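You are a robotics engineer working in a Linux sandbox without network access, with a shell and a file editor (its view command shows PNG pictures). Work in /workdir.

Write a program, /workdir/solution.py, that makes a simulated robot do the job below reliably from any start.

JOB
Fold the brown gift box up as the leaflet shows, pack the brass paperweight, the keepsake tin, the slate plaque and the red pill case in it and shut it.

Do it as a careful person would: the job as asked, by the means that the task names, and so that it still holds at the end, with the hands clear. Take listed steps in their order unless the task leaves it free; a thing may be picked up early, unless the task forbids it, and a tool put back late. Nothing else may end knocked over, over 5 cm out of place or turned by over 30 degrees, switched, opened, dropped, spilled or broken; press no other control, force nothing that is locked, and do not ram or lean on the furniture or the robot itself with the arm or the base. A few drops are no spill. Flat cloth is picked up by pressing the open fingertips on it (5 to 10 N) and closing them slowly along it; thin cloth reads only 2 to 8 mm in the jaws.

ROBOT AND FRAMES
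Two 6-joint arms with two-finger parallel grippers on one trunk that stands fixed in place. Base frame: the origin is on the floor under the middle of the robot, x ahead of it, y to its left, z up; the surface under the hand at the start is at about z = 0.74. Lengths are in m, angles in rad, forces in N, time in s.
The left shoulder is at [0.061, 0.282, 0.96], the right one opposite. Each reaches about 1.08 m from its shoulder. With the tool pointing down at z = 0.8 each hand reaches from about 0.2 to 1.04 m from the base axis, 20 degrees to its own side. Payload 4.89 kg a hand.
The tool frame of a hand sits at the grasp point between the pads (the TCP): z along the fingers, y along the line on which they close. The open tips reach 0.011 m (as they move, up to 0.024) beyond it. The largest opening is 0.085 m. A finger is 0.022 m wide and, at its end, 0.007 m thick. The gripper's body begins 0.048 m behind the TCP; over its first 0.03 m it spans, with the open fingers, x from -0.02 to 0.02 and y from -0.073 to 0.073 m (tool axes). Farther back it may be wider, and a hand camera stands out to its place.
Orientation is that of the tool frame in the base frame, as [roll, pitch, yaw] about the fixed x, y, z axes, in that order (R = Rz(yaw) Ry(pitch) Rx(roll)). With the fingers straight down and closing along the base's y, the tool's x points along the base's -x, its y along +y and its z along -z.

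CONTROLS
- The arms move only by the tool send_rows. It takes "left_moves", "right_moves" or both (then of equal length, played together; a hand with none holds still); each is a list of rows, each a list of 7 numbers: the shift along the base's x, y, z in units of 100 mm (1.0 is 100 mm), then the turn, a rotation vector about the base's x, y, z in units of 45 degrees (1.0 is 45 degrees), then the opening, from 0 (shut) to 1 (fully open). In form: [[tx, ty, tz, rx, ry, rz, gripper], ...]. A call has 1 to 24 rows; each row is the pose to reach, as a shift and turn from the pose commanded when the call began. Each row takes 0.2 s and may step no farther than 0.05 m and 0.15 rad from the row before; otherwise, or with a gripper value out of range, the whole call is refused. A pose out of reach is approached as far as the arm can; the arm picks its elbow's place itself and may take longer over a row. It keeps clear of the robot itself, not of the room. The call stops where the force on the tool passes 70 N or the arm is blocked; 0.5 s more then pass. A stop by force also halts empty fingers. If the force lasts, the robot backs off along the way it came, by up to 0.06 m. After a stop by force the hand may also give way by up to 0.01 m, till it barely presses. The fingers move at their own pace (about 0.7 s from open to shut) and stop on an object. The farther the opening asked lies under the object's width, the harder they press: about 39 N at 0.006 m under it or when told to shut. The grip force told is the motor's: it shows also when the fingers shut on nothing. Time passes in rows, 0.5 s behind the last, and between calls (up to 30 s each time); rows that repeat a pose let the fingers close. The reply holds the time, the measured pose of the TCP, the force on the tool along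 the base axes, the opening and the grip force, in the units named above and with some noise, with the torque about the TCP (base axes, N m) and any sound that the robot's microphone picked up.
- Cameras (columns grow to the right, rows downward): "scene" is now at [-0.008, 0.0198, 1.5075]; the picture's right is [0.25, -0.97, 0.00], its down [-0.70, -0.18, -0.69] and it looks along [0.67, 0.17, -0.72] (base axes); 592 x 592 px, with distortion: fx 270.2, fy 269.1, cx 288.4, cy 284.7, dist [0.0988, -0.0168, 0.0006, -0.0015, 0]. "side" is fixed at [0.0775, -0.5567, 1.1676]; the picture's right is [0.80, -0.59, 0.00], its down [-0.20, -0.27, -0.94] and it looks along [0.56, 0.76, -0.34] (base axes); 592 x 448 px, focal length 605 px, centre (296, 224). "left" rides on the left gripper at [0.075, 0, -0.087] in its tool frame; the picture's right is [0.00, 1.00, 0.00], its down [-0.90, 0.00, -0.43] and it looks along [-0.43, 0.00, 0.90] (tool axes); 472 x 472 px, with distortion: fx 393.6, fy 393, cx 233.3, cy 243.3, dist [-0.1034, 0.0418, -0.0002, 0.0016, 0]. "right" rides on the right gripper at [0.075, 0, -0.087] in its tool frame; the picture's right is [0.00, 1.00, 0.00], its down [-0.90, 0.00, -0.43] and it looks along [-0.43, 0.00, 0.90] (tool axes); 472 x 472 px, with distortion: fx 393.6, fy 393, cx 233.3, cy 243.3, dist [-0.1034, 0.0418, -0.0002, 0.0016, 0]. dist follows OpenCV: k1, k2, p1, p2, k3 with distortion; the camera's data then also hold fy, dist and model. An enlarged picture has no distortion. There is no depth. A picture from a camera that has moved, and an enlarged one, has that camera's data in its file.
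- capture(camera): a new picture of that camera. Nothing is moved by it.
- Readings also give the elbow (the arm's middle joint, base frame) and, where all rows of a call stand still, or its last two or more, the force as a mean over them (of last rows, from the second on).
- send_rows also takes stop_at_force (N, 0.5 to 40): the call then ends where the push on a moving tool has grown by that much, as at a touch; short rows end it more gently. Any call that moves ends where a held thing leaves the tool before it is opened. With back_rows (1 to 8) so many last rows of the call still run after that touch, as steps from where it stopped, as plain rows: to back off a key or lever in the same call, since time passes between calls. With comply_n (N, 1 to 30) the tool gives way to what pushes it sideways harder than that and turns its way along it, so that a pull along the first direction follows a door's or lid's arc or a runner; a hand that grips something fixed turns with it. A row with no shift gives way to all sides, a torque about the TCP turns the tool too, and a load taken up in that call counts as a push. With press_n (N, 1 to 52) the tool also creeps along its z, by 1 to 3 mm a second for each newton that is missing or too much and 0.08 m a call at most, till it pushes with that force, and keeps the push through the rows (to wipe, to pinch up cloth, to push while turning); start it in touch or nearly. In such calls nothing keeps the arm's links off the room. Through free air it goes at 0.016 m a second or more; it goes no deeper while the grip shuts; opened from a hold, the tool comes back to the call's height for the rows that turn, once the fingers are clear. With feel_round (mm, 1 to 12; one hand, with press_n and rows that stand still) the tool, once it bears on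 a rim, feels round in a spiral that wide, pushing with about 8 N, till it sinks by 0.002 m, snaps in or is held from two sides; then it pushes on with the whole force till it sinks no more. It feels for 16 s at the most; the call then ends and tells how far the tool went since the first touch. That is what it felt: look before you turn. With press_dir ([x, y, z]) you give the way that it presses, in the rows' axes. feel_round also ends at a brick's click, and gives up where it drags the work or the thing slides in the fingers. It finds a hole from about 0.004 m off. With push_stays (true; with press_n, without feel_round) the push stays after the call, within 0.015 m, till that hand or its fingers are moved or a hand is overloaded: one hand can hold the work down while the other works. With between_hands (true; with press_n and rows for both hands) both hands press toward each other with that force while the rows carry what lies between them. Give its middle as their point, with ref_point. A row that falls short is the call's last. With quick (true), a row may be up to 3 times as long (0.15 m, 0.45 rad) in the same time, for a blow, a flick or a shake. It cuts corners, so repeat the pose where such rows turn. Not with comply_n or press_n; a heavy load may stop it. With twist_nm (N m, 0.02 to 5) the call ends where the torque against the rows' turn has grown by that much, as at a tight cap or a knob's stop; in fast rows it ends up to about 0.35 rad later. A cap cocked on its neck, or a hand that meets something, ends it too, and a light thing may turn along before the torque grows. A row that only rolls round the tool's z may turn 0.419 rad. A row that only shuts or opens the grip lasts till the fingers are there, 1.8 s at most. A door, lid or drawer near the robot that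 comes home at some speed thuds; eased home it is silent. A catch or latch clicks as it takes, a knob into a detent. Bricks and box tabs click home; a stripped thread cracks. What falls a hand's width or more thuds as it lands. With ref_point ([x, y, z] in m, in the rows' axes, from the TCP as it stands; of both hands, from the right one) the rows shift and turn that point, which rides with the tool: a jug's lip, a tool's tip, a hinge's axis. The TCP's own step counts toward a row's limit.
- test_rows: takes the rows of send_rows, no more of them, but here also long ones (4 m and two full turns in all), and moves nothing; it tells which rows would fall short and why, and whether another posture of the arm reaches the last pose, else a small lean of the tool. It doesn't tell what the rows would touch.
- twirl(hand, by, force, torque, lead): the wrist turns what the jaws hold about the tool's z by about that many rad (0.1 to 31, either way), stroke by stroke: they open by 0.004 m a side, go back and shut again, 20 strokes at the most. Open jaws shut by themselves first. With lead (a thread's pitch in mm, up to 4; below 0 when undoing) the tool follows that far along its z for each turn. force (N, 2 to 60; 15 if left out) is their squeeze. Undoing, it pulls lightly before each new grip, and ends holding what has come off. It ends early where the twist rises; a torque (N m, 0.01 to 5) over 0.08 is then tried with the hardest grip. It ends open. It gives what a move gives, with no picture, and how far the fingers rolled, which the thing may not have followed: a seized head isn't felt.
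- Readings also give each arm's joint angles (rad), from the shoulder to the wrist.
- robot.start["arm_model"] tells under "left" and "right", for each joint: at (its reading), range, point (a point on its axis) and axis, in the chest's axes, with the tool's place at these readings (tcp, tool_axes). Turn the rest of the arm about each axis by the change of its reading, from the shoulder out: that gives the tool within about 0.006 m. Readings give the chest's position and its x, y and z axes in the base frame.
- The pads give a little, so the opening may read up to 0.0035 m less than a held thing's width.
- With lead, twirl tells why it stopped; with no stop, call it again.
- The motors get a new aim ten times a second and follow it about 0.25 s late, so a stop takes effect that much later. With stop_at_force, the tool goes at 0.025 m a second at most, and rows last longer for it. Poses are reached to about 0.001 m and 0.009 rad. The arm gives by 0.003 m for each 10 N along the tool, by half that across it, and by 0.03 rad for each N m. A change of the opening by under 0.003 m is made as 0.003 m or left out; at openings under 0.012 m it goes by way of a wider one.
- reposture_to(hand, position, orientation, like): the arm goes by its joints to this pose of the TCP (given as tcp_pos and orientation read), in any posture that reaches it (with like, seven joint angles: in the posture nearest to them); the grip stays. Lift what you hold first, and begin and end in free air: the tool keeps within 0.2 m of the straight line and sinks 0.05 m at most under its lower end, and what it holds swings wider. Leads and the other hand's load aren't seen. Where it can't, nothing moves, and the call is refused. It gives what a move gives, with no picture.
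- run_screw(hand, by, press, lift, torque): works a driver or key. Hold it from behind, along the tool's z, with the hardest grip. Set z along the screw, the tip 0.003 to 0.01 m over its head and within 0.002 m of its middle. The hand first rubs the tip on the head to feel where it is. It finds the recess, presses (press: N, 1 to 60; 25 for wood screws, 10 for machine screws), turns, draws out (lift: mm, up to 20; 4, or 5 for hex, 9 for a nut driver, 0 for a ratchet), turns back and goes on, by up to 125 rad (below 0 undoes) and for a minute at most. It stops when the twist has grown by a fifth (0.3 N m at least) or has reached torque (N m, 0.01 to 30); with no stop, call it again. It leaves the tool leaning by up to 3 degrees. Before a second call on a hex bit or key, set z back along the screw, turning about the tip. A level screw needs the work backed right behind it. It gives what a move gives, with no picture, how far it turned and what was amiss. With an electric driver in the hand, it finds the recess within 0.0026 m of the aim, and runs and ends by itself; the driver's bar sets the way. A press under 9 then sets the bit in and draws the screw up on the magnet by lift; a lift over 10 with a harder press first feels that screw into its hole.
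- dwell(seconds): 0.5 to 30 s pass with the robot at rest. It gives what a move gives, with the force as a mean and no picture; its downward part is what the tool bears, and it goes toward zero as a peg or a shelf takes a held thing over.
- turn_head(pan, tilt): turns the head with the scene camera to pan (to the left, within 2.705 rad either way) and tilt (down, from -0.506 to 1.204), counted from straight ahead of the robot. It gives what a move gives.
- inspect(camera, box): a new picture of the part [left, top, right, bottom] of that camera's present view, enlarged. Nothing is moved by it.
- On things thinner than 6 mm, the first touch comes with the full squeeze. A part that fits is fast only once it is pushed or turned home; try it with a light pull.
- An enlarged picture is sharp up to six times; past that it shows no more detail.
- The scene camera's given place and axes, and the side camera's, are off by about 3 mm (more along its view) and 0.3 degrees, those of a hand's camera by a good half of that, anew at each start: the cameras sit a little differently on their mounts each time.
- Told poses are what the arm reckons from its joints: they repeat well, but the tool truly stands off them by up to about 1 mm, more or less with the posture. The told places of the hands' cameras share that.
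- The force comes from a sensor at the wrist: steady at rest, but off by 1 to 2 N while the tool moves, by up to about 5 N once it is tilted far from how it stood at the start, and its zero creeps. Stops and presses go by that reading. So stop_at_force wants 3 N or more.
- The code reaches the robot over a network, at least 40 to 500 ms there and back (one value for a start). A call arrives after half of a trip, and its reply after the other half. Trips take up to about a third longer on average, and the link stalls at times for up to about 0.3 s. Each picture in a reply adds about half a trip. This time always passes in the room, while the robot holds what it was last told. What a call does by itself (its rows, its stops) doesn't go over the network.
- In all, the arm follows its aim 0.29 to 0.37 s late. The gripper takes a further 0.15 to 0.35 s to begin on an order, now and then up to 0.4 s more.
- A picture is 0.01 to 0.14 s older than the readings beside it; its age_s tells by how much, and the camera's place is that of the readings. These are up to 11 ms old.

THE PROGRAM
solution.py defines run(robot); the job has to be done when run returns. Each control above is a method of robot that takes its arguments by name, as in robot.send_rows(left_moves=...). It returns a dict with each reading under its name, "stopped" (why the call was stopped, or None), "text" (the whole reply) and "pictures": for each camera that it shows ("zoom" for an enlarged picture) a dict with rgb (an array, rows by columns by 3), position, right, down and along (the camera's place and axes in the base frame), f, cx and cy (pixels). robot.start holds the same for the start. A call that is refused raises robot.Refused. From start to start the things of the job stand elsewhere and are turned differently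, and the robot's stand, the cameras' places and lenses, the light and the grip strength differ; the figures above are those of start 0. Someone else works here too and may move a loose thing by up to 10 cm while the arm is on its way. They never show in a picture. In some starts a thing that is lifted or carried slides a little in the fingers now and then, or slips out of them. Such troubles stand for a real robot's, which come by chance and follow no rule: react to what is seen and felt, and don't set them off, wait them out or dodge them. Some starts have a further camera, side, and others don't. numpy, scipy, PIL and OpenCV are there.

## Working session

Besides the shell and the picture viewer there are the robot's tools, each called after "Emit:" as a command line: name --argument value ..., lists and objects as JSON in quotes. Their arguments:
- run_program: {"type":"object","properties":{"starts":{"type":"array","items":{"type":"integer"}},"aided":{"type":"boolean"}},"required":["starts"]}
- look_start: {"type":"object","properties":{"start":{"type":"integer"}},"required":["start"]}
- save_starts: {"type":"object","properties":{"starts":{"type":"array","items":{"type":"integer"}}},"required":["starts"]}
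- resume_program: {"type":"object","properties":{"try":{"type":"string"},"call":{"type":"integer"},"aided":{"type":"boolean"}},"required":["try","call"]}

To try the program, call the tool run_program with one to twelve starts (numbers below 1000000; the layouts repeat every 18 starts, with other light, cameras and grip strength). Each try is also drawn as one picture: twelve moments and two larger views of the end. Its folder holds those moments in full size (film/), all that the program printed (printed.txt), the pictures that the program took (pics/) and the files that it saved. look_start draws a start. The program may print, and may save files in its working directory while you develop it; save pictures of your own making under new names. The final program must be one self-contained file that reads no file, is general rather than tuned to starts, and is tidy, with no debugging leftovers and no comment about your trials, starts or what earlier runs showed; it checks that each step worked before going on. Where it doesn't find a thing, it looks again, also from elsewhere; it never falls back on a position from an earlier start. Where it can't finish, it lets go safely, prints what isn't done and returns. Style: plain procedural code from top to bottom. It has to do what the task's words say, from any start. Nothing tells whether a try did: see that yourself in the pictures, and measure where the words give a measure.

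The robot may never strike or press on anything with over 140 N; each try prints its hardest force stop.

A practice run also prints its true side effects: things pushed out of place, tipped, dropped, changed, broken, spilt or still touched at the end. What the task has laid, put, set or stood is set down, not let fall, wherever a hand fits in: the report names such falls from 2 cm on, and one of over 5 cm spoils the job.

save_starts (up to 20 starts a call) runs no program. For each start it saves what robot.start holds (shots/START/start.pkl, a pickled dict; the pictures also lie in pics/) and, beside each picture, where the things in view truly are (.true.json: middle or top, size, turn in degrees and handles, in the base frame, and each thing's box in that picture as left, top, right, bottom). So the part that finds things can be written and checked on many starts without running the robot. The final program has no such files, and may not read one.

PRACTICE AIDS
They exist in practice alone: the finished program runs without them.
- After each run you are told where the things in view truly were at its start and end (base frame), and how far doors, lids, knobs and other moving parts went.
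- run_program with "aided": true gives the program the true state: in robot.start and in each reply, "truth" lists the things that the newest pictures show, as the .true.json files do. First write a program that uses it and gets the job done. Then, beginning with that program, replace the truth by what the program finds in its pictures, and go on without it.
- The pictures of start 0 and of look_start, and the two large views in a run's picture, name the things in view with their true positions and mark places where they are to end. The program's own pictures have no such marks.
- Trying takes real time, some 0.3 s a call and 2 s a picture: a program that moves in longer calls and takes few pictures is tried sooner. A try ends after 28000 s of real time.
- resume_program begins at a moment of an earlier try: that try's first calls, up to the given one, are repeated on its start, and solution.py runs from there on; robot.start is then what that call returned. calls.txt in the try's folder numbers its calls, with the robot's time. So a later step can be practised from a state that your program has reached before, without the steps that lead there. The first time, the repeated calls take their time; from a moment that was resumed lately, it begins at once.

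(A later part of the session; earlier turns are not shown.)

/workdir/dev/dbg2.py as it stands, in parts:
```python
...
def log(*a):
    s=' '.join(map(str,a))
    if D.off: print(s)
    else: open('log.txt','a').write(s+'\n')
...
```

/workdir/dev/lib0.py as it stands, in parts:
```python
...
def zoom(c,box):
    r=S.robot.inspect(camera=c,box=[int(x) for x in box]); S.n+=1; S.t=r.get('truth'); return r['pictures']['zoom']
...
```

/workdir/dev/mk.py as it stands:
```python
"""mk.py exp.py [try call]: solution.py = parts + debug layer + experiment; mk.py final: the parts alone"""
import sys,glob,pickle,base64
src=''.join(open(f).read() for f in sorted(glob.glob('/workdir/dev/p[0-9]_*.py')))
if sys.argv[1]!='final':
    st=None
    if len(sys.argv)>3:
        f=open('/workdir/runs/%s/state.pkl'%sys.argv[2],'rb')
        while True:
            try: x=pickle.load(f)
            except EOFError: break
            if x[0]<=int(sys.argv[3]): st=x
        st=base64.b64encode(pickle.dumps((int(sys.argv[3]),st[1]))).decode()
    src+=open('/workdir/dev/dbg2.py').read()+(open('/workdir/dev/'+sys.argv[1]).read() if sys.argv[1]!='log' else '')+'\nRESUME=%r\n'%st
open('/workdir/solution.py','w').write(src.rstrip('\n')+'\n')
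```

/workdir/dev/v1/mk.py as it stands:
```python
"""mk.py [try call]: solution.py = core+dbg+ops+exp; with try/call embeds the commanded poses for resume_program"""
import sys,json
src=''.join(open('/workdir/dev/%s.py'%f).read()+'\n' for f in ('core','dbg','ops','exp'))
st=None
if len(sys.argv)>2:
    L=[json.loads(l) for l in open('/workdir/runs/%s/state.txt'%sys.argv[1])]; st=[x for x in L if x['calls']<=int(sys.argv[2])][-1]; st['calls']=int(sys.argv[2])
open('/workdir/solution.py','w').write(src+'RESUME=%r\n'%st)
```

Emit:
run_program --starts '[15,0,14,10]' --aided true

```text
start 15: the program ran to its end; ended at 112 s after 67 calls; force stops 0; side effects: none; picture: runs/035_start15/film.png
truly, at the start (base frame, m): brown gift box middle [0.757, 0.189, 0.741], turned 89.0 degrees; brass paperweight middle [0.671, -0.042, 0.748], turned -58.0 degrees; brown gift box inside top [0.755, 0.189, 0.743], turned 89.0 degrees; keepsake tin middle [0.632, -0.212, 0.749], turned 30.0 degrees; slate plaque middle [0.85, -0.046, 0.748], turned 81.0 degrees; red pill case middle [0.733, -0.113, 0.748], turned 5.0 degrees; blue column middle [0.598, -0.41, 0.767], turned -90.0 degrees; brown gift box right lid wing middle [0.556, 0.293, 0.741], turned to 0.0 degrees (shut 90.0, open 0.0); brown gift box right back ear middle [0.656, 0.302, 0.741], turned to 0.0 degrees (shut 90.0, open 0.0); gold star middle [0.488, -0.43, 0.77], turned -90.0 degrees; brown gift box lid middle [0.558, 0.191, 0.741], turned to 0.0 degrees (shut 90.0, open 0.0); brown gift box back wall middle [0.655, 0.19, 0.741], turned to -0.0 degrees (shut 90.0, open 0.0); brown gift box lid flap middle [0.465, 0.192, 0.741], turned to 0.0 degrees (shut 90.0, open 0.0); silver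 collar middle [0.563, -0.47, 0.746], turned -90.0 degrees; brown gift box right side middle [0.758, 0.301, 0.741], turned to -0.0 degrees (shut 90.0, open 0.0); wide foot ring middle [0.648, -0.465, 0.747], turned -90.0 degrees
truly, at the end (base frame, m): brown gift box middle [0.512, 0.083, 0.742], turned -92.0 degrees; brass paperweight middle [0.801, -0.23, 0.748], turned -59.0 degrees; brown gift box inside top [0.514, 0.083, 0.743], turned -92.0 degrees; keepsake tin middle [0.632, -0.212, 0.749], turned 30.0 degrees; slate plaque middle [0.85, -0.046, 0.748], turned 81.0 degrees; red pill case middle [0.791, -0.13, 0.748], turned 5.0 degrees; gold star middle [0.488, -0.43, 0.77], turned -90.0 degrees; blue column middle [0.598, -0.41, 0.767], turned -90.0 degrees; brown gift box right side middle [0.509, -0.029, 0.741], turned to -0.0 degrees (shut 90.0, open 0.0); brown gift box right front ear middle [0.406, -0.026, 0.742], turned to 0.0 degrees (shut 90.0, open 0.0); brown gift box right back ear middle [0.611, -0.032, 0.742], turned to 0.0 degrees (shut 90.0, open 0.0); silver collar middle [0.563, -0.47, 0.746], turned -90.0 degrees; brown gift box left front ear middle [0.413, 0.198, 0.742], turned to 0.1 degrees (shut 90.0, open 0.0); wide foot ring middle [0.648, -0.465, 0.747], turned -90.0 degrees; brown gift box left side middle [0.515, 0.195, 0.741], turned to -0.0 degrees (shut 90.0, open 0.0); name plate middle [0.473, -0.545, 0.761], turned -90.0 degrees
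truly, parts that move: brown gift box right lid wing turns from 90 (shut) to 0 (open) degrees: 0 at the start, 0 to 0.1 on the way, 0 at the end; brown gift box right back ear turns from 90 (shut) to 0 (open) degrees: 0 at the start, 0 to 0.1 on the way, 0 at the end; brown gift box lid turns from 90 (shut) to 0 (open) degrees: 0 at the start, 0 to 0.1 on the way, -0 at the end; brown gift box back wall turns from 90 (shut) to 0 (open) degrees: -0 at the start, -0.1 to -0 on the way, -0 at the end; brown gift box lid flap turns from 90 (shut) to 0 (open) degrees: 0 at the start, 0 to 0.1 on the way, 0.1 at the end; brown gift box right side turns from 90 (shut) to 0 (open) degrees: -0 at the start, -0 to -0 on the way, -0 at the end; brown gift box left back ear turns from 90 (shut) to 0 (open) degrees: 0 at the start, 0 to 0.3 on the way, 0.3 at the end; brown gift box left side turns from 90 (shut) to 0 (open) degrees: -0 at the start, -0 to -0 on the way, -0 at the end

start 0: the program ran to its end; ended at 141 s after 83 calls; force stops 1, the hardest at 74 N; side effects: none; picture: runs/035_start0/film.png
truly, at the start (base frame, m): brown gift box middle [0.558, 0.298, 0.741], turned 0.0 degrees; brass paperweight middle [0.7, 0.043, 0.748], turned -29.0 degrees; brown gift box inside top [0.558, 0.299, 0.743], turned 0.0 degrees; keepsake tin middle [0.687, -0.137, 0.749], turned -60.0 degrees; slate plaque middle [0.575, -0.097, 0.748], turned 113.0 degrees; red pill case middle [0.859, 0.092, 0.748], turned -58.0 degrees; brown gift box front wall middle [0.557, 0.195, 0.741], turned to -0.0 degrees (shut 90.0, open 0.0); brown gift box back wall middle [0.559, 0.4, 0.741], turned to -0.0 degrees (shut 90.0, open 0.0); brown gift box right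 side middle [0.67, 0.297, 0.741], turned to -0.0 degrees (shut 90.0, open 0.0); brown gift box left side middle [0.446, 0.298, 0.741], turned to -0.0 degrees (shut 90.0, open 0.0); brown gift box wall top middle [0.557, 0.167, 0.741], turned to -0.0 degrees (shut 90.0, open 0.0); brown gift box right front ear middle [0.67, 0.195, 0.741], turned to -0.0 degrees (shut 90.0, open 0.0); brown gift box left front ear middle [0.445, 0.196, 0.741], turned to -0.0 degrees (shut 90.0, open 0.0); brown gift box inner wall middle [0.557, 0.138, 0.741], turned to -0.0 degrees (shut 90.0, open 0.0); brown gift box right back ear middle [0.671, 0.399, 0.741], turned to 0.0 degrees (shut 90.0, open 0.0); brown gift box left back ear middle [0.447, 0.4, 0.741], turned to 0.0 degrees (shut 90.0, open 0.0)
truly, at the end (base frame, m): brown gift box middle [0.509, 0.077, 0.742], turned -89.0 degrees; brass paperweight middle [0.7, -0.073, 0.748], turned -6.0 degrees; brown gift box inside top [0.51, 0.077, 0.743], turned -89.0 degrees; keepsake tin middle [0.7, -0.2, 0.749], turned -61.0 degrees; slate plaque middle [0.6, -0.235, 0.748], turned 113.0 degrees; red pill case middle [0.568, -0.189, 0.748], turned 2.0 degrees; gold star middle [0.538, -0.38, 0.77], turned -90.0 degrees; brown gift box right side middle [0.511, -0.036, 0.742], turned to -0.0 degrees (shut 90.0, open 0.0); brown gift box right front ear middle [0.408, -0.037, 0.742], turned to 0.4 degrees (shut 90.0, open 0.0); silver collar middle [0.613, -0.42, 0.746], turned -90.0 degrees; brown gift box right back ear middle [0.612, -0.033, 0.742], turned to 0.3 degrees (shut 90.0, open 0.0); name plate middle [0.523, -0.495, 0.761], turned -90.0 degrees; slotted block middle [0.523, -0.495, 0.747], turned -90.0 degrees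; brown gift box left front ear middle [0.404, 0.187, 0.742], turned to 0.0 degrees (shut 90.0, open 0.0); wide foot ring middle [0.698, -0.415, 0.747], turned -90.0 degrees; brown gift box left side middle [0.506, 0.189, 0.742], turned to 0.0 degrees (shut 90.0, open 0.0)
truly, parts that move: brown gift box front wall turns from 90 (shut) to 0 (open) degrees: -0 at the start, -0 to -0 on the way, 0 at the end; brown gift box back wall turns from 90 (shut) to 0 (open) degrees: -0 at the start, -0.1 to -0 on the way, -0 at the end; brown gift box right side turns from 90 (shut) to 0 (open) degrees: -0 at the start, -0 to 0.1 on the way, -0 at the end; brown gift box left side turns from 90 (shut) to 0 (open) degrees: -0 at the start, -0 to 0.1 on the way, 0 at the end; brown gift box wall top turns from 90 (shut) to 0 (open) degrees: -0 at the start, -0 to 0.3 on the way, 0.3 at the end; brown gift box right front ear turns from 90 (shut) to 0 (open) degrees: -0 at the start, -0 to 0.4 on the way, 0.4 at the end; brown gift box left front ear turns from 90 (shut) to 0 (open) degrees: -0 at the start, -0 to 0.1 on the way, 0 at the end; brown gift box inner wall turns from 90 (shut) to 0 (open) degrees: -0 at the start, -0 to -0 on the way, 0 at the end

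start 14: the program ran to its end; ended at 96 s after 54 calls; force stops 0; side effects: none; picture: runs/035_start14/film.png
truly, at the start (base frame, m): brown gift box middle [0.596, 0.161, 0.741], turned 163.0 degrees; brass paperweight middle [0.7, -0.066, 0.748], turned 115.0 degrees; brown gift box inside top [0.595, 0.159, 0.743], turned 163.0 degrees; keepsake tin middle [0.786, -0.135, 0.749], turned 34.0 degrees; slate plaque middle [0.79, -0.053, 0.748], turned -102.0 degrees; red pill case middle [0.625, -0.28, 0.748], turned -117.0 degrees; brown gift box front wall middle [0.626, 0.258, 0.741], turned to -0.0 degrees (shut 90.0, open 0.0); brown gift box wall top middle [0.635, 0.286, 0.741], turned to -0.0 degrees (shut 90.0, open 0.0); brown gift box right front ear middle [0.519, 0.292, 0.741], turned to -0.0 degrees (shut 90.0, open 0.0); brown gift box inner wall middle [0.643, 0.313, 0.741], turned to -0.0 degrees (shut 90.0, open 0.0); brown gift box right side middle [0.489, 0.195, 0.741], turned to -0.0 degrees (shut 90.0, open 0.0); brown gift box left front ear middle [0.733, 0.225, 0.741], turned to -0.0 degrees (shut 90.0, open 0.0); brown gift box left side middle [0.703, 0.127, 0.741], turned to -0.0 degrees (shut 90.0, open 0.0); brown gift box back wall middle [0.565, 0.063, 0.741], turned to -0.0 degrees (shut 90.0, open 0.0); brown gift box lid flap middle [0.508, -0.117, 0.741], turned to 0.0 degrees (shut 90.0, open 0.0); brown gift box right back ear middle [0.458, 0.097, 0.741], turned to 0.0 degrees (shut 90.0, open 0.0)
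truly, at the end (base frame, m): brown gift box middle [0.512, 0.077, 0.742], turned -92.0 degrees; brass paperweight middle [0.7, -0.2, 0.748], turned 115.0 degrees; brown gift box inside top [0.514, 0.077, 0.743], turned -92.0 degrees; keepsake tin middle [0.786, -0.135, 0.749], turned 34.0 degrees; slate plaque middle [0.799, -0.229, 0.748], turned -102.0 degrees; red pill case middle [0.625, -0.28, 0.748], turned -117.0 degrees; brown gift box right side middle [0.509, -0.035, 0.742], turned to -0.0 degrees (shut 90.0, open 0.0); brown gift box right front ear middle [0.407, -0.032, 0.742], turned to 0.0 degrees (shut 90.0, open 0.0); brown gift box right back ear middle [0.611, -0.037, 0.742], turned to 0.0 degrees (shut 90.0, open 0.0); gold star middle [0.538, -0.48, 0.77], turned -90.0 degrees; blue column middle [0.648, -0.46, 0.767], turned -90.0 degrees; brown gift box left front ear middle [0.413, 0.192, 0.742], turned to 0.2 degrees (shut 90.0, open 0.0); brown gift box left side middle [0.515, 0.189, 0.742], turned to -0.0 degrees (shut 90.0, open 0.0); brown gift box right lid wing middle [0.712, -0.029, 0.742], turned to 0.0 degrees (shut 90.0, open 0.0); silver collar middle [0.613, -0.52, 0.746], turned -90.0 degrees; brown gift box front wall middle [0.41, 0.08, 0.742], turned to 0.0 degrees (shut 90.0, open 0.0)
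truly, parts that move: brown gift box front wall turns from 90 (shut) to 0 (open) degrees: -0 at the start, -0 to -0 on the way, 0 at the end; brown gift box wall top turns from 90 (shut) to 0 (open) degrees: -0 at the start, -0 to 0.1 on the way, 0.1 at the end; brown gift box right front ear turns from 90 (shut) to 0 (open) degrees: -0 at the start, -0 to -0 on the way, 0 at the end; brown gift box inner wall turns from 90 (shut) to 0 (open) degrees: -0 at the start, -0 to -0 on the way, 0 at the end; brown gift box right side turns from 90 (shut) to 0 (open) degrees: -0 at the start, -0 to -0 on the way, -0 at the end; brown gift box left front ear turns from 90 (shut) to 0 (open) degrees: -0 at the start, -0 to 0.2 on the way, 0.2 at the end; brown gift box left side turns from 90 (shut) to 0 (open) degrees: -0 at the start, -0 to -0 on the way, -0 at the end; brown gift box back wall turns from 90 (shut) to 0 (open) degrees: -0 at the start, -0 to -0 on the way, 0 at the end

start 10: the program ran to its end; ended at 99 s after 60 calls; force stops 1, the hardest at 70 N; side effects: none; picture: runs/035_start10/film.png
truly, at the start (base frame, m): brown gift box middle [0.588, 0.115, 0.741], turned 41.0 degrees; brass paperweight middle [0.538, -0.118, 0.748], turned 59.0 degrees; brown gift box inside top [0.587, 0.116, 0.743], turned 41.0 degrees; keepsake tin middle [0.67, -0.291, 0.749], turned 58.0 degrees; slate plaque middle [0.656, -0.206, 0.748], turned -173.0 degrees; red pill case middle [0.481, -0.285, 0.748], turned -95.0 degrees; blue column middle [0.548, -0.51, 0.767], turned -90.0 degrees; wide foot ring middle [0.598, -0.565, 0.747], turned -90.0 degrees; brown gift box front wall middle [0.655, 0.038, 0.741], turned to -0.0 degrees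 (shut 90.0, open 0.0); brown gift box left side middle [0.503, 0.041, 0.741], turned to -0.0 degrees (shut 90.0, open 0.0); gold star middle [0.438, -0.53, 0.77], turned -90.0 degrees; brown gift box wall top middle [0.674, 0.016, 0.741], turned to -0.0 degrees (shut 90.0, open 0.0); brown gift box left front ear middle [0.57, -0.036, 0.741], turned to -0.0 degrees (shut 90.0, open 0.0); silver collar middle [0.513, -0.57, 0.746], turned -90.0 degrees; brown gift box back wall middle [0.521, 0.192, 0.741], turned to -0.0 degrees (shut 90.0, open 0.0); brown gift box inner wall middle [0.692, -0.006, 0.741], turned to -0.0 degrees (shut 90.0, open 0.0)
truly, at the end (base frame, m): brown gift box middle [0.509, 0.079, 0.742], turned -89.0 degrees; brass paperweight middle [0.399, -0.215, 0.748], turned 60.0 degrees; brown gift box inside top [0.511, 0.079, 0.743], turned -89.0 degrees; keepsake tin middle [0.67, -0.291, 0.749], turned 58.0 degrees; slate plaque middle [0.656, -0.206, 0.748], turned -173.0 degrees; red pill case middle [0.481, -0.285, 0.748], turned -95.0 degrees; brown gift box right side middle [0.51, -0.033, 0.742], turned to -0.0 degrees (shut 90.0, open 0.0); brown gift box right front ear middle [0.408, -0.034, 0.742], turned to 0.2 degrees (shut 90.0, open 0.0); brown gift box right back ear middle [0.612, -0.031, 0.742], turned to 0.5 degrees (shut 90.0, open 0.0); brown gift box left front ear middle [0.405, 0.19, 0.742], turned to 0.0 degrees (shut 90.0, open 0.0); blue column middle [0.548, -0.51, 0.767], turned -90.0 degrees; wheel guard middle [0.518, 0.635, 0.773], turned 0.0 degrees; brown gift box left side middle [0.507, 0.191, 0.741], turned to -0.0 degrees (shut 90.0, open 0.0); gold star middle [0.438, -0.53, 0.77], turned -90.0 degrees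; brown gift box right lid wing middle [0.713, -0.019, 0.742], turned to 0.2 degrees (shut 90.0, open 0.0); brown gift box front wall middle [0.407, 0.078, 0.742], turned to 0.0 degrees (shut 90.0, open 0.0)
truly, parts that move: brown gift box front wall turns from 90 (shut) to 0 (open) degrees: -0 at the start, -0 to -0 on the way, 0 at the end; brown gift box left side turns from 90 (shut) to 0 (open) degrees: -0 at the start, -0 to -0 on the way, -0 at the end; brown gift box wall top turns from 90 (shut) to 0 (open) degrees: -0 at the start, -0 to 0.1 on the way, 0 at the end; brown gift box left front ear turns from 90 (shut) to 0 (open) degrees: -0 at the start, -0 to 0.1 on the way, 0 at the end; brown gift box back wall turns from 90 (shut) to 0 (open) degrees: -0 at the start, -0.1 to -0 on the way, -0 at the end; brown gift box inner wall turns from 90 (shut) to 0 (open) degrees: -0 at the start, -0 to -0 on the way, 0 at the end; brown gift box lid flap turns from 90 (shut) to 0 (open) degrees: 0 at the start, 0 to 0.2 on the way, 0.2 at the end; brown gift box lid turns from 90 (shut) to 0 (open) degrees: 0 at the start, 0 to 0.1 on the way, 0 at the end
```

```bash
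cd /workdir; ls runs | tail -5; for d in $(ls -d runs/* | tail -4); do echo == $d; cat $d/log.txt | cut -c1-180; done | head -150
```

```text
034_start2
035_start0
035_start10
035_start14
035_start15
== runs/035_start0
#1 t3 stand_back:1 @558,298,0 
  fit#4 560.3,301.2,-0.1 moved [-0.8  0.  -0.1] a=0.93 err [1.8 3.3] -0.1
blank True
#6 t10 run:7 
#8 t13 run:11 
#9 t14 run:11 
#10 t16 run:11 
#11 t18 run:13 
#12 t19 run:13 
#13 t20 run:13 
#14 t21 run:13 
#15 t23 run:7 
#17 t25 run:11 
#18 t26 run:11 
#19 t28 run:11 
#20 t30 run:13 
#21 t31 run:13 R0,-1,4 
#22 t32 run:13 
#23 t34 run:13 
#24 t36 run:7 
#26 t38 run:11 
#27 t39 run:11 
#28 t41 run:11 
#29 t43 run:13 
#30 t45 run:13 !!stopped in row 1 (right hand): the force on the tool changed by as much as was asked; the  
#31 t46 run:13 
#32 t48 run:13 
#33 t52 run:7 
#35 t54 run:11 
#36 t56 run:11 
#37 t58 run:11 
#38 t60 run:13 L13,20,-4 R-12,-19,5 left hand out of reach, approached as far as the arm can: row 10 (row 10: the arm would meet the other arm; short by 0.029 m and 0.0 rad) 
#39 t61 run:13 L13,20,-4 R-12,-19,5 left hand out of reach, approached as far as the arm can: row 1 (row 1: the arm would meet the other arm; short by 0.042 m and 0.017 rad) 
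#40 t63 run:13 L13,20,-3 R-12,-19,4 
#41 t64 run:13 L14,19,-13 R-14,-20,13 left hand out of reach, approached as far as the arm can: row 1 (row 1: the arm would meet the other arm; short by 0.021 m and 0.0 rad) 
#42 t65 park:2 L14,19,-12 R-14,-20,13 left hand out of reach, approached as far as the arm can: row 1 (row 1: the arm would meet the other arm; short by 0.037 m and 0.0 rad) 
#43 t66 park:2 L13,16,10 R-13,-16,-10 right hand out of reach, approached as far as the arm can: row 2 (row 2: the arm would meet the other arm; short by 0.045 m and 0.0 rad) 
  fit#44 541.6,309.7,-5.0 moved [-18.8   8.5  -4.9] a=0.15 err [-17.4  10.4] -5.0
#45 t68 park:2 L12,21,-14 R-11,-20,14 left hand out of reach, approached as far as the arm can: row 3 (row 3: the arm would meet the other arm; short by 0.025 m and 0.0 rad) right 
#46 t72 slide_stroke:19 
#47 t74 slide_stroke:20 L-1,-1,4 !!stopped in row 3 (left hand): the force on the tool passed its limit at 74 N (the readings 
#48 t76 slide_stroke:21 @558,296,0 
  fit#49 563.3,284.2,-24.5 moved [ 33.8 262.  -19.5] a=0.28 err [ 9.5 -8.4] -24.5
#50 t80 stand_back:1 
  fit#53 560.6,298.7,0.2 moved [-0.5 -2.5  0.2] a=0.93 err [2.4 2.8] 0.2
#54 t84 park:2 
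#55 t86 slide_stroke:19 
#56 t92 slide_stroke:20 @552,74,12 L-1,7,15 
#57 t93 slide_stroke:21 
  fit#58 554.5,76.5,12.9 moved [19.2 54.5 12.8] a=0.72 err [3.6 2.8] 0.4
#59 t96 slide_stroke:19 
#60 t99 slide_stroke:20 @526,31,-19 L-8,1,18 R4,1,12 
#61 t100 slide_stroke:21 
  fit#62 528.0,33.2,-19.3 moved [32.2 -2.5 19.2] a=0.87 err [1.4 3.9] 0.2
#63 t103 slide_stroke:19 
#64 t106 slide_stroke:20 @491,41,-48 L-7,-2,17 R5,1,12 
#65 t107 slide_stroke:21 
  fit#66 493.1,44.3,-48.7 moved [ 9.5 -4.2  6. ] a=0.90 err [-0.4  4.1] 0.2
#67 t110 slide_stroke:19 
#68 t113 slide_stroke:20 @469,74,-82 L-4,-6,18 R4,3,12 
#69 t114 slide_stroke:21 
  fit#70 471.2,77.5,-82.0 moved [-0.8 -7.5  8. ] a=0.86 err [-2.8  2.7] 0.0
#71 t116 slide_stroke:19 
#72 t118 slide_stroke:20 @508,77,-89 L-3,-6,16 R2,-5,14 
#73 t119 slide_stroke:21 
  fit#74 511.5,79.8,-88.6 moved [-3.5 -0.2  1.4] a=0.89 err [-3.   2.9] 0.4
straight True
#75 t123 stand_back:1 
#77 t127 calibrate:7 
  fit#78 506.5,75.0,-88.8 moved [-5.  -4.8 -0.2] a=0.93 err [ 1.6 -2.1] 0.2
#79 t134 calibrate:7 
  fit#80 510.0,78.8,-88.9 moved [ 3.5  3.8 -0.1] a=0.94 err [-2.1  1.4] 0.1
#81 t140 park:2 
cal True [[1.0012, -0.0069, 2.8408], [0.0025, 1.0056, 1.1065]]
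  fit#82 508.5,76.9,-88.8 moved [0.2 0.  0. ] a=0.95 err [-0.1 -0.2] 0.2
== runs/035_start10
#1 t3 stand_back:1 @588,115,41 
  fit#4 590.5,116.5,41.5 moved [-1.   0.2  1.5] a=0.81 err [ 2.9 -0.5] 0.5
blank True
#6 t9 run:7 
#8 t10 run:11 
#9 t12 run:11 
#10 t14 run:11 
#11 t16 run:13 
#12 t17 run:13 !!stopped in row 1 (right hand): the force on the tool changed by as much as was asked; the  
#13 t18 run:13 
#14 t19 run:13 
#15 t22 run:7 
#17 t24 run:7 
#19 t27 run:7 
#21 t30 park:2 
  fit#22 591.5,115.5,41.5 moved [ 1. -1.  0.] a=0.81 err [ 2.8 -1.9] 0.5
#23 t33 park:2 
#24 t35 slide_stroke:19 
#25 t38 slide_stroke:20 @579,51,43 L3,4,12 
#26 t39 slide_stroke:21 
  fit#27 581.7,49.8,43.9 moved [ 5.  12.   2.4] a=0.65 err [ 2.  -2.2] 0.8
#28 t42 slide_stroke:19 
#29 t45 slide_stroke:20 @555,22,8 L-6,5,15 R4,-2,12 
#30 t46 slide_stroke:21 
  fit#31 557.2,23.5,8.4 moved [23.   1.5  9.1] a=0.77 err [3.1 1.6] 0.6
#32 t49 slide_stroke:19 
#33 t50 slide_stroke:20 R-1,-2,3 !!stopped in row 3 (left hand): the force on the tool passed its limit at 70 N (the readings 
#34 t52 slide_stroke:21 
  fit#35 557.6,23.8,8.3 moved [ 63.8 -13.5  49.1] a=0.75 err [3.3 2.2] 0.6
#36 t55 slide_stroke:19 
#37 t58 slide_stroke:20 @511,24,-26 L-8,-2,17 R6,2,14 
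#38 t59 slide_stroke:21 
  fit#39 513.3,23.8,-26.2 moved [ 19.5 -13.5  14.6] a=0.82 err [2.  1.2] -0.2
#40 t62 slide_stroke:19 
#41 t64 slide_stroke:20 @488,45,-52 L-5,-4,15 R5,3,14 
#42 t66 slide_stroke:21 
  fit#43 489.0,44.7,-51.7 moved [ 7.5 -7.   6.4] a=0.80 err [1.2 1.4] 0.5
#44 t68 slide_stroke:19 
#45 t71 slide_stroke:20 @471,76,-82 L-4,-7,14 R2,4,14 
#46 t73 slide_stroke:21 
  fit#47 473.0,76.0,-82.1 moved [ 1.  -9.   7.9] a=0.78 err [0.3 2. ] 0.5
#48 t75 slide_stroke:19 
#49 t77 slide_stroke:20 @508,79,-89 L-3,-7,16 R1,-6,16 
#50 t78 slide_stroke:21 
  fit#51 511.5,80.0,-88.9 moved [-3.5  0.   1.1] a=0.76 err [-0.7  2.6] 0.5
straight True
#52 t82 stand_back:1 
#54 t86 calibrate:7 
  fit#55 509.5,77.0,-89.2 moved [-2.  -3.  -0.4] a=0.92 err [2.2 0.7] 0.0
#56 t92 calibrate:7 
  fit#57 508.8,80.0,-89.2 moved [-0.8  3.   0. ] a=0.93 err [-0.8 -0. ] 0.0
#58 t98 park:2 
cal True [[1.0112, -0.0138, -1.596], [0.0087, 1.015, -4.7453]]
  fit#59 508.4,78.8,-89.2 moved [-0.8  0.2  0. ] a=0.95 err [ 0.5 -0.5] 0.0
== runs/035_start14
#1 t3 stand_back:1 @596,161,163 
  fit#4 595.6,168.2,163.0 moved [-1.8 -3.  -1. ] a=0.93 err [ 2.5 -6.6] -0.0
blank True
#6 t10 run:7 
#8 t12 run:11 
#9 t13 run:11 
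#10 t16 run:11 
#11 t17 run:13 
#12 t19 run:13 R1,2,3 
#13 t20 run:13 
#14 t22 run:13 
#15 t24 run:7 
#17 t27 run:7 
#19 t29 run:11 
#20 t30 run:11 
#21 t33 run:11 
#22 t36 run:13 
#23 t37 run:13 !!stopped in row 1 (right hand): the force on the tool changed by as much as was asked; the  
```

```bash
cd /workdir
ls runs/035_start14/pics | head -30; python3 - <<'E'
import cv2,glob,numpy as np
rows=[]
for s in (0,10,14,15):
    d='runs/035_start%d/pics/'%s
    z=sorted(glob.glob(d+'*zoom.png'))[1]; h=[f for f in sorted(glob.glob(d+'*.png')) if 'right' in f or 'left' in f]; h=[f for f in h if '000_' not in f][:4]
    rows.append(np.hstack([cv2.resize(cv2.imread(f),(300,300),interpolation=cv2.INTER_AREA) for f in [z]+h]))
cv2.imwrite('/tmp/a.png',np.vstack(rows))
E
```

```text
000_left.json
000_left.png
000_right.json
000_right.png
000_scene.json
000_scene.png
000_side.json
000_side.png
003_scene.json
003_scene.png
004_zoom.json
004_zoom.png
005_zoom.json
005_zoom.png
007_right.json
007_right.png
019_right.json
019_right.png
022_right.json
022_right.png
033_right.json
033_right.png
036_zoom.json
036_zoom.png
041_zoom.json
041_zoom.png
046_zoom.json
046_zoom.png
051_zoom.json
051_zoom.png
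```

View /tmp/a.png

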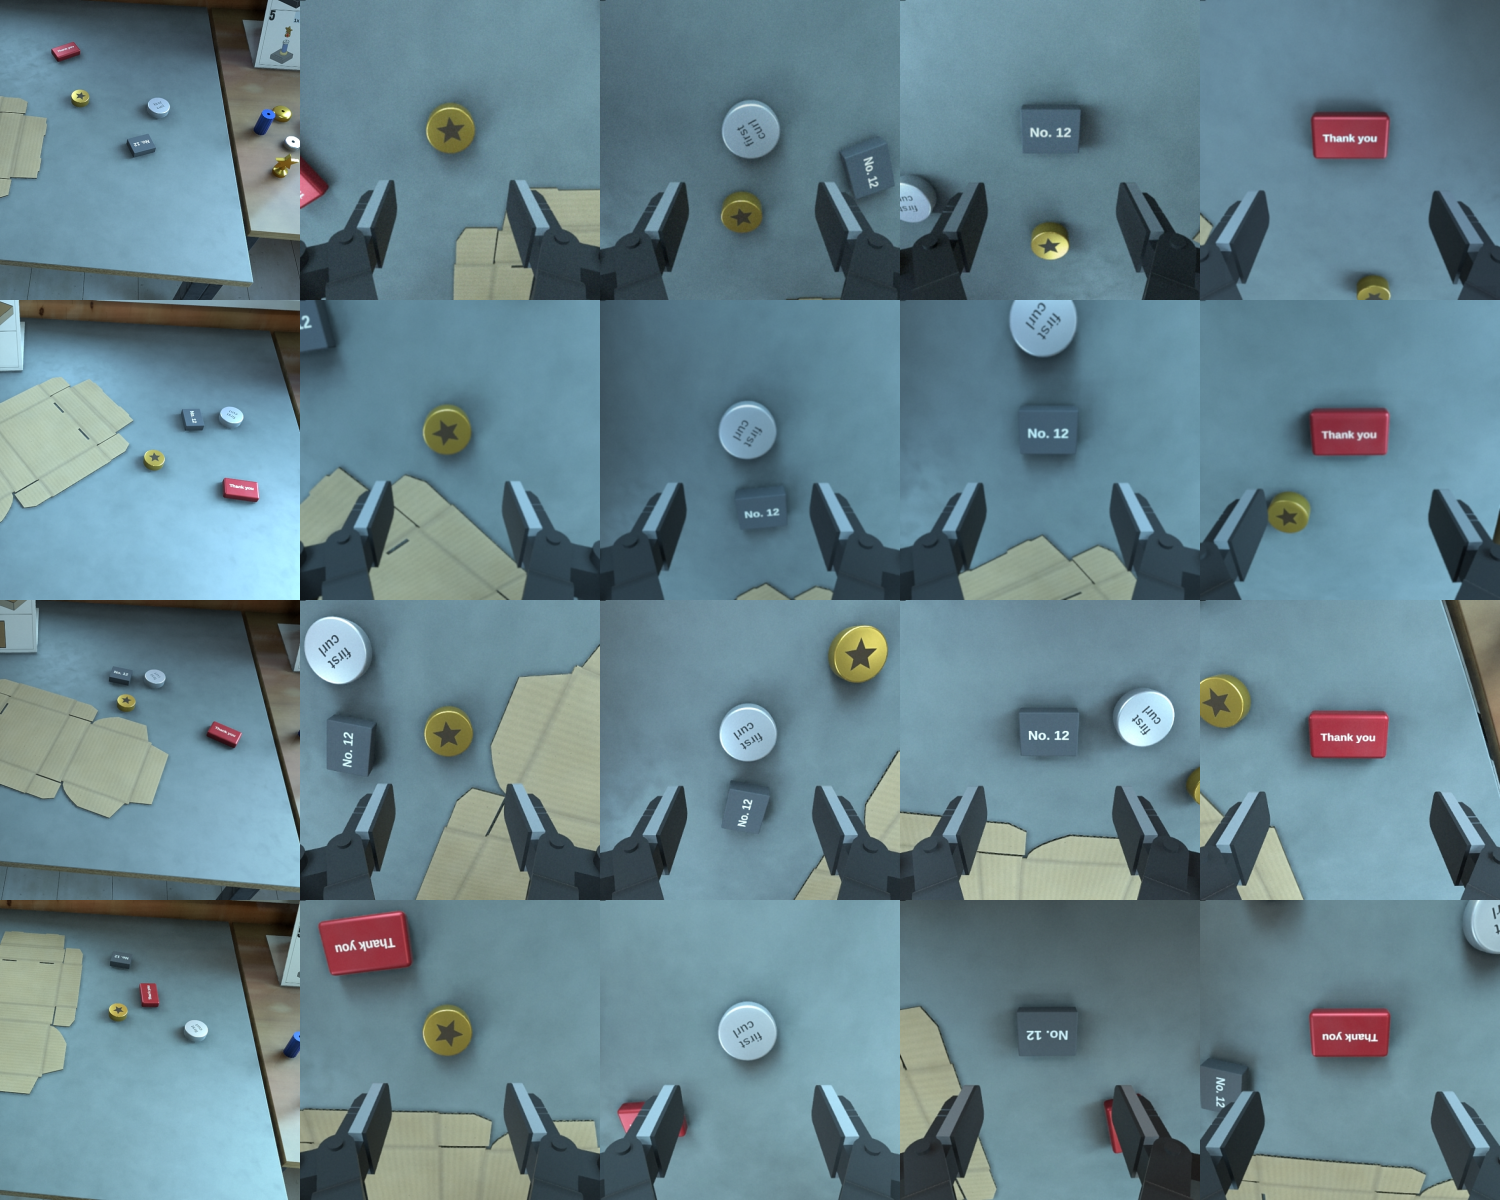

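```bash
cd /workdir; ls runs/035_start0 runs/035_start0/film; sed -n 5,16p runs/035_start0/calls.txt | cut -c1-260; cat runs/035_start0/printed.txt | head; sed -n 1,200p runs/035_start15/log.txt | grep -E 'fit|!!|cal|@' | cut -c1-150
```

```text
runs/035_start0:
calls.txt
film
film.png
fits.txt
log.txt
pics
printed.txt
solution.py
state.pkl

runs/035_start0/film:
00_0s.png
01_10s.png
02_21s.png
03_32s.png
04_43s.png
05_58s.png
06_74s.png
07_82s.png
08_99s.png
09_113s.png
10_127s.png
11_141s.png
5 5.8 s inspect
6 10.4 s send_rows
7 10.5 s capture
8 12.7 s send_rows
9 14.1 s send_rows
10 15.5 s send_rows
11 17.6 s send_rows
12 18.7 s send_rows
13 20.1 s send_rows
14 21.3 s send_rows
15 23.4 s send_rows
16 23.6 s capture
#1 t3 stand_back:1 @757,189,89 
  fit#4 755.7,190.3,89.5 moved [-4.5  0.   1.5] a=0.89 err [1.3 1.3] 0.5
  fit#29 755.7,190.3,89.5 moved [0. 0. 0.] a=0.90 err [1.3 1.3] 0.5
#32 t51 slide_stroke:20 @627,105,93 L3,-4,10 
  fit#34 624.0,103.0,92.4 moved [26.  18.5  2.9] a=0.61 err [-1.4  2.3] -0.2
#36 t58 slide_stroke:20 @590,131,129 L-1,-5,10 R3,5,11 
  fit#38 587.4,131.9,129.7 moved [ 9.2  1.  -7.1] a=0.87 err [1.9 0.8] 0.3
#40 t65 slide_stroke:20 @557,151,167 L-4,-1,8 R5,2,13 
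  fit#42 554.9,152.6,167.5 moved [16.   4.8 -9. ] a=0.87 err [ 2.3 -0.5] 0.3
#44 t73 slide_stroke:20 @517,148,-157 L-6,0,14 R8,-0,14 
  fit#46 514.3,149.4,-156.6 moved [ 18.8  15.2 -15.3] a=0.87 err [ 1.7 -1.9] 0.1
#48 t79 slide_stroke:20 @493,127,-129 L-4,2,11 R4,-4,13 
  fit#50 490.1,127.8,-128.3 moved [ 7.8  8.2 -5.1] a=0.88 err [ 0.8 -2.1] 0.4
#52 t86 slide_stroke:20 @477,97,-98 L-2,5,13 R1,-6,13 
  fit#54 474.2,96.5,-98.0 moved [ 2.2 11.5 -8. ] a=0.88 err [ 0.4 -1.9] 0.2
#56 t91 slide_stroke:20 @511,83,-91 L-3,-6,15 R1,-6,13 
  fit#58 510.0,83.0,-91.5 moved [-5.   3.  -1.5] a=0.86 err [-0.3 -2.1] -0.2
#61 t100 calibrate:7 
  fit#62 512.2,83.2,-91.5 moved [2.2 0.2 0. ] a=0.87 err [-0.5  0.2] -0.1
#63 t105 calibrate:7 
  fit#64 510.0,84.2,-91.5 moved [-2.2  1.   0. ] a=0.89 err [-1.4 -2. ] -0.1
cal True [[1.0025, 0.0, -2.1824], [0.0025, 1.01, -2.8085]]
  fit#66 510.6,83.8,-91.5 moved [-0.5  0.   0. ] a=0.95 err [-1.  -1.4] 0.5
```

```bash
cd /workdir; python3 - <<'E'
import cv2,numpy as np
ims=[cv2.imread('runs/035_start0/film/'+f) for f in ('01_10s.png','02_21s.png')]; print(ims[0].shape)
cv2.imwrite('/tmp/a.png',np.hstack([cv2.resize(i,None,fx=.8,fy=.8) for i in ims]))
E
```

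```text
(400, 640, 3)
```

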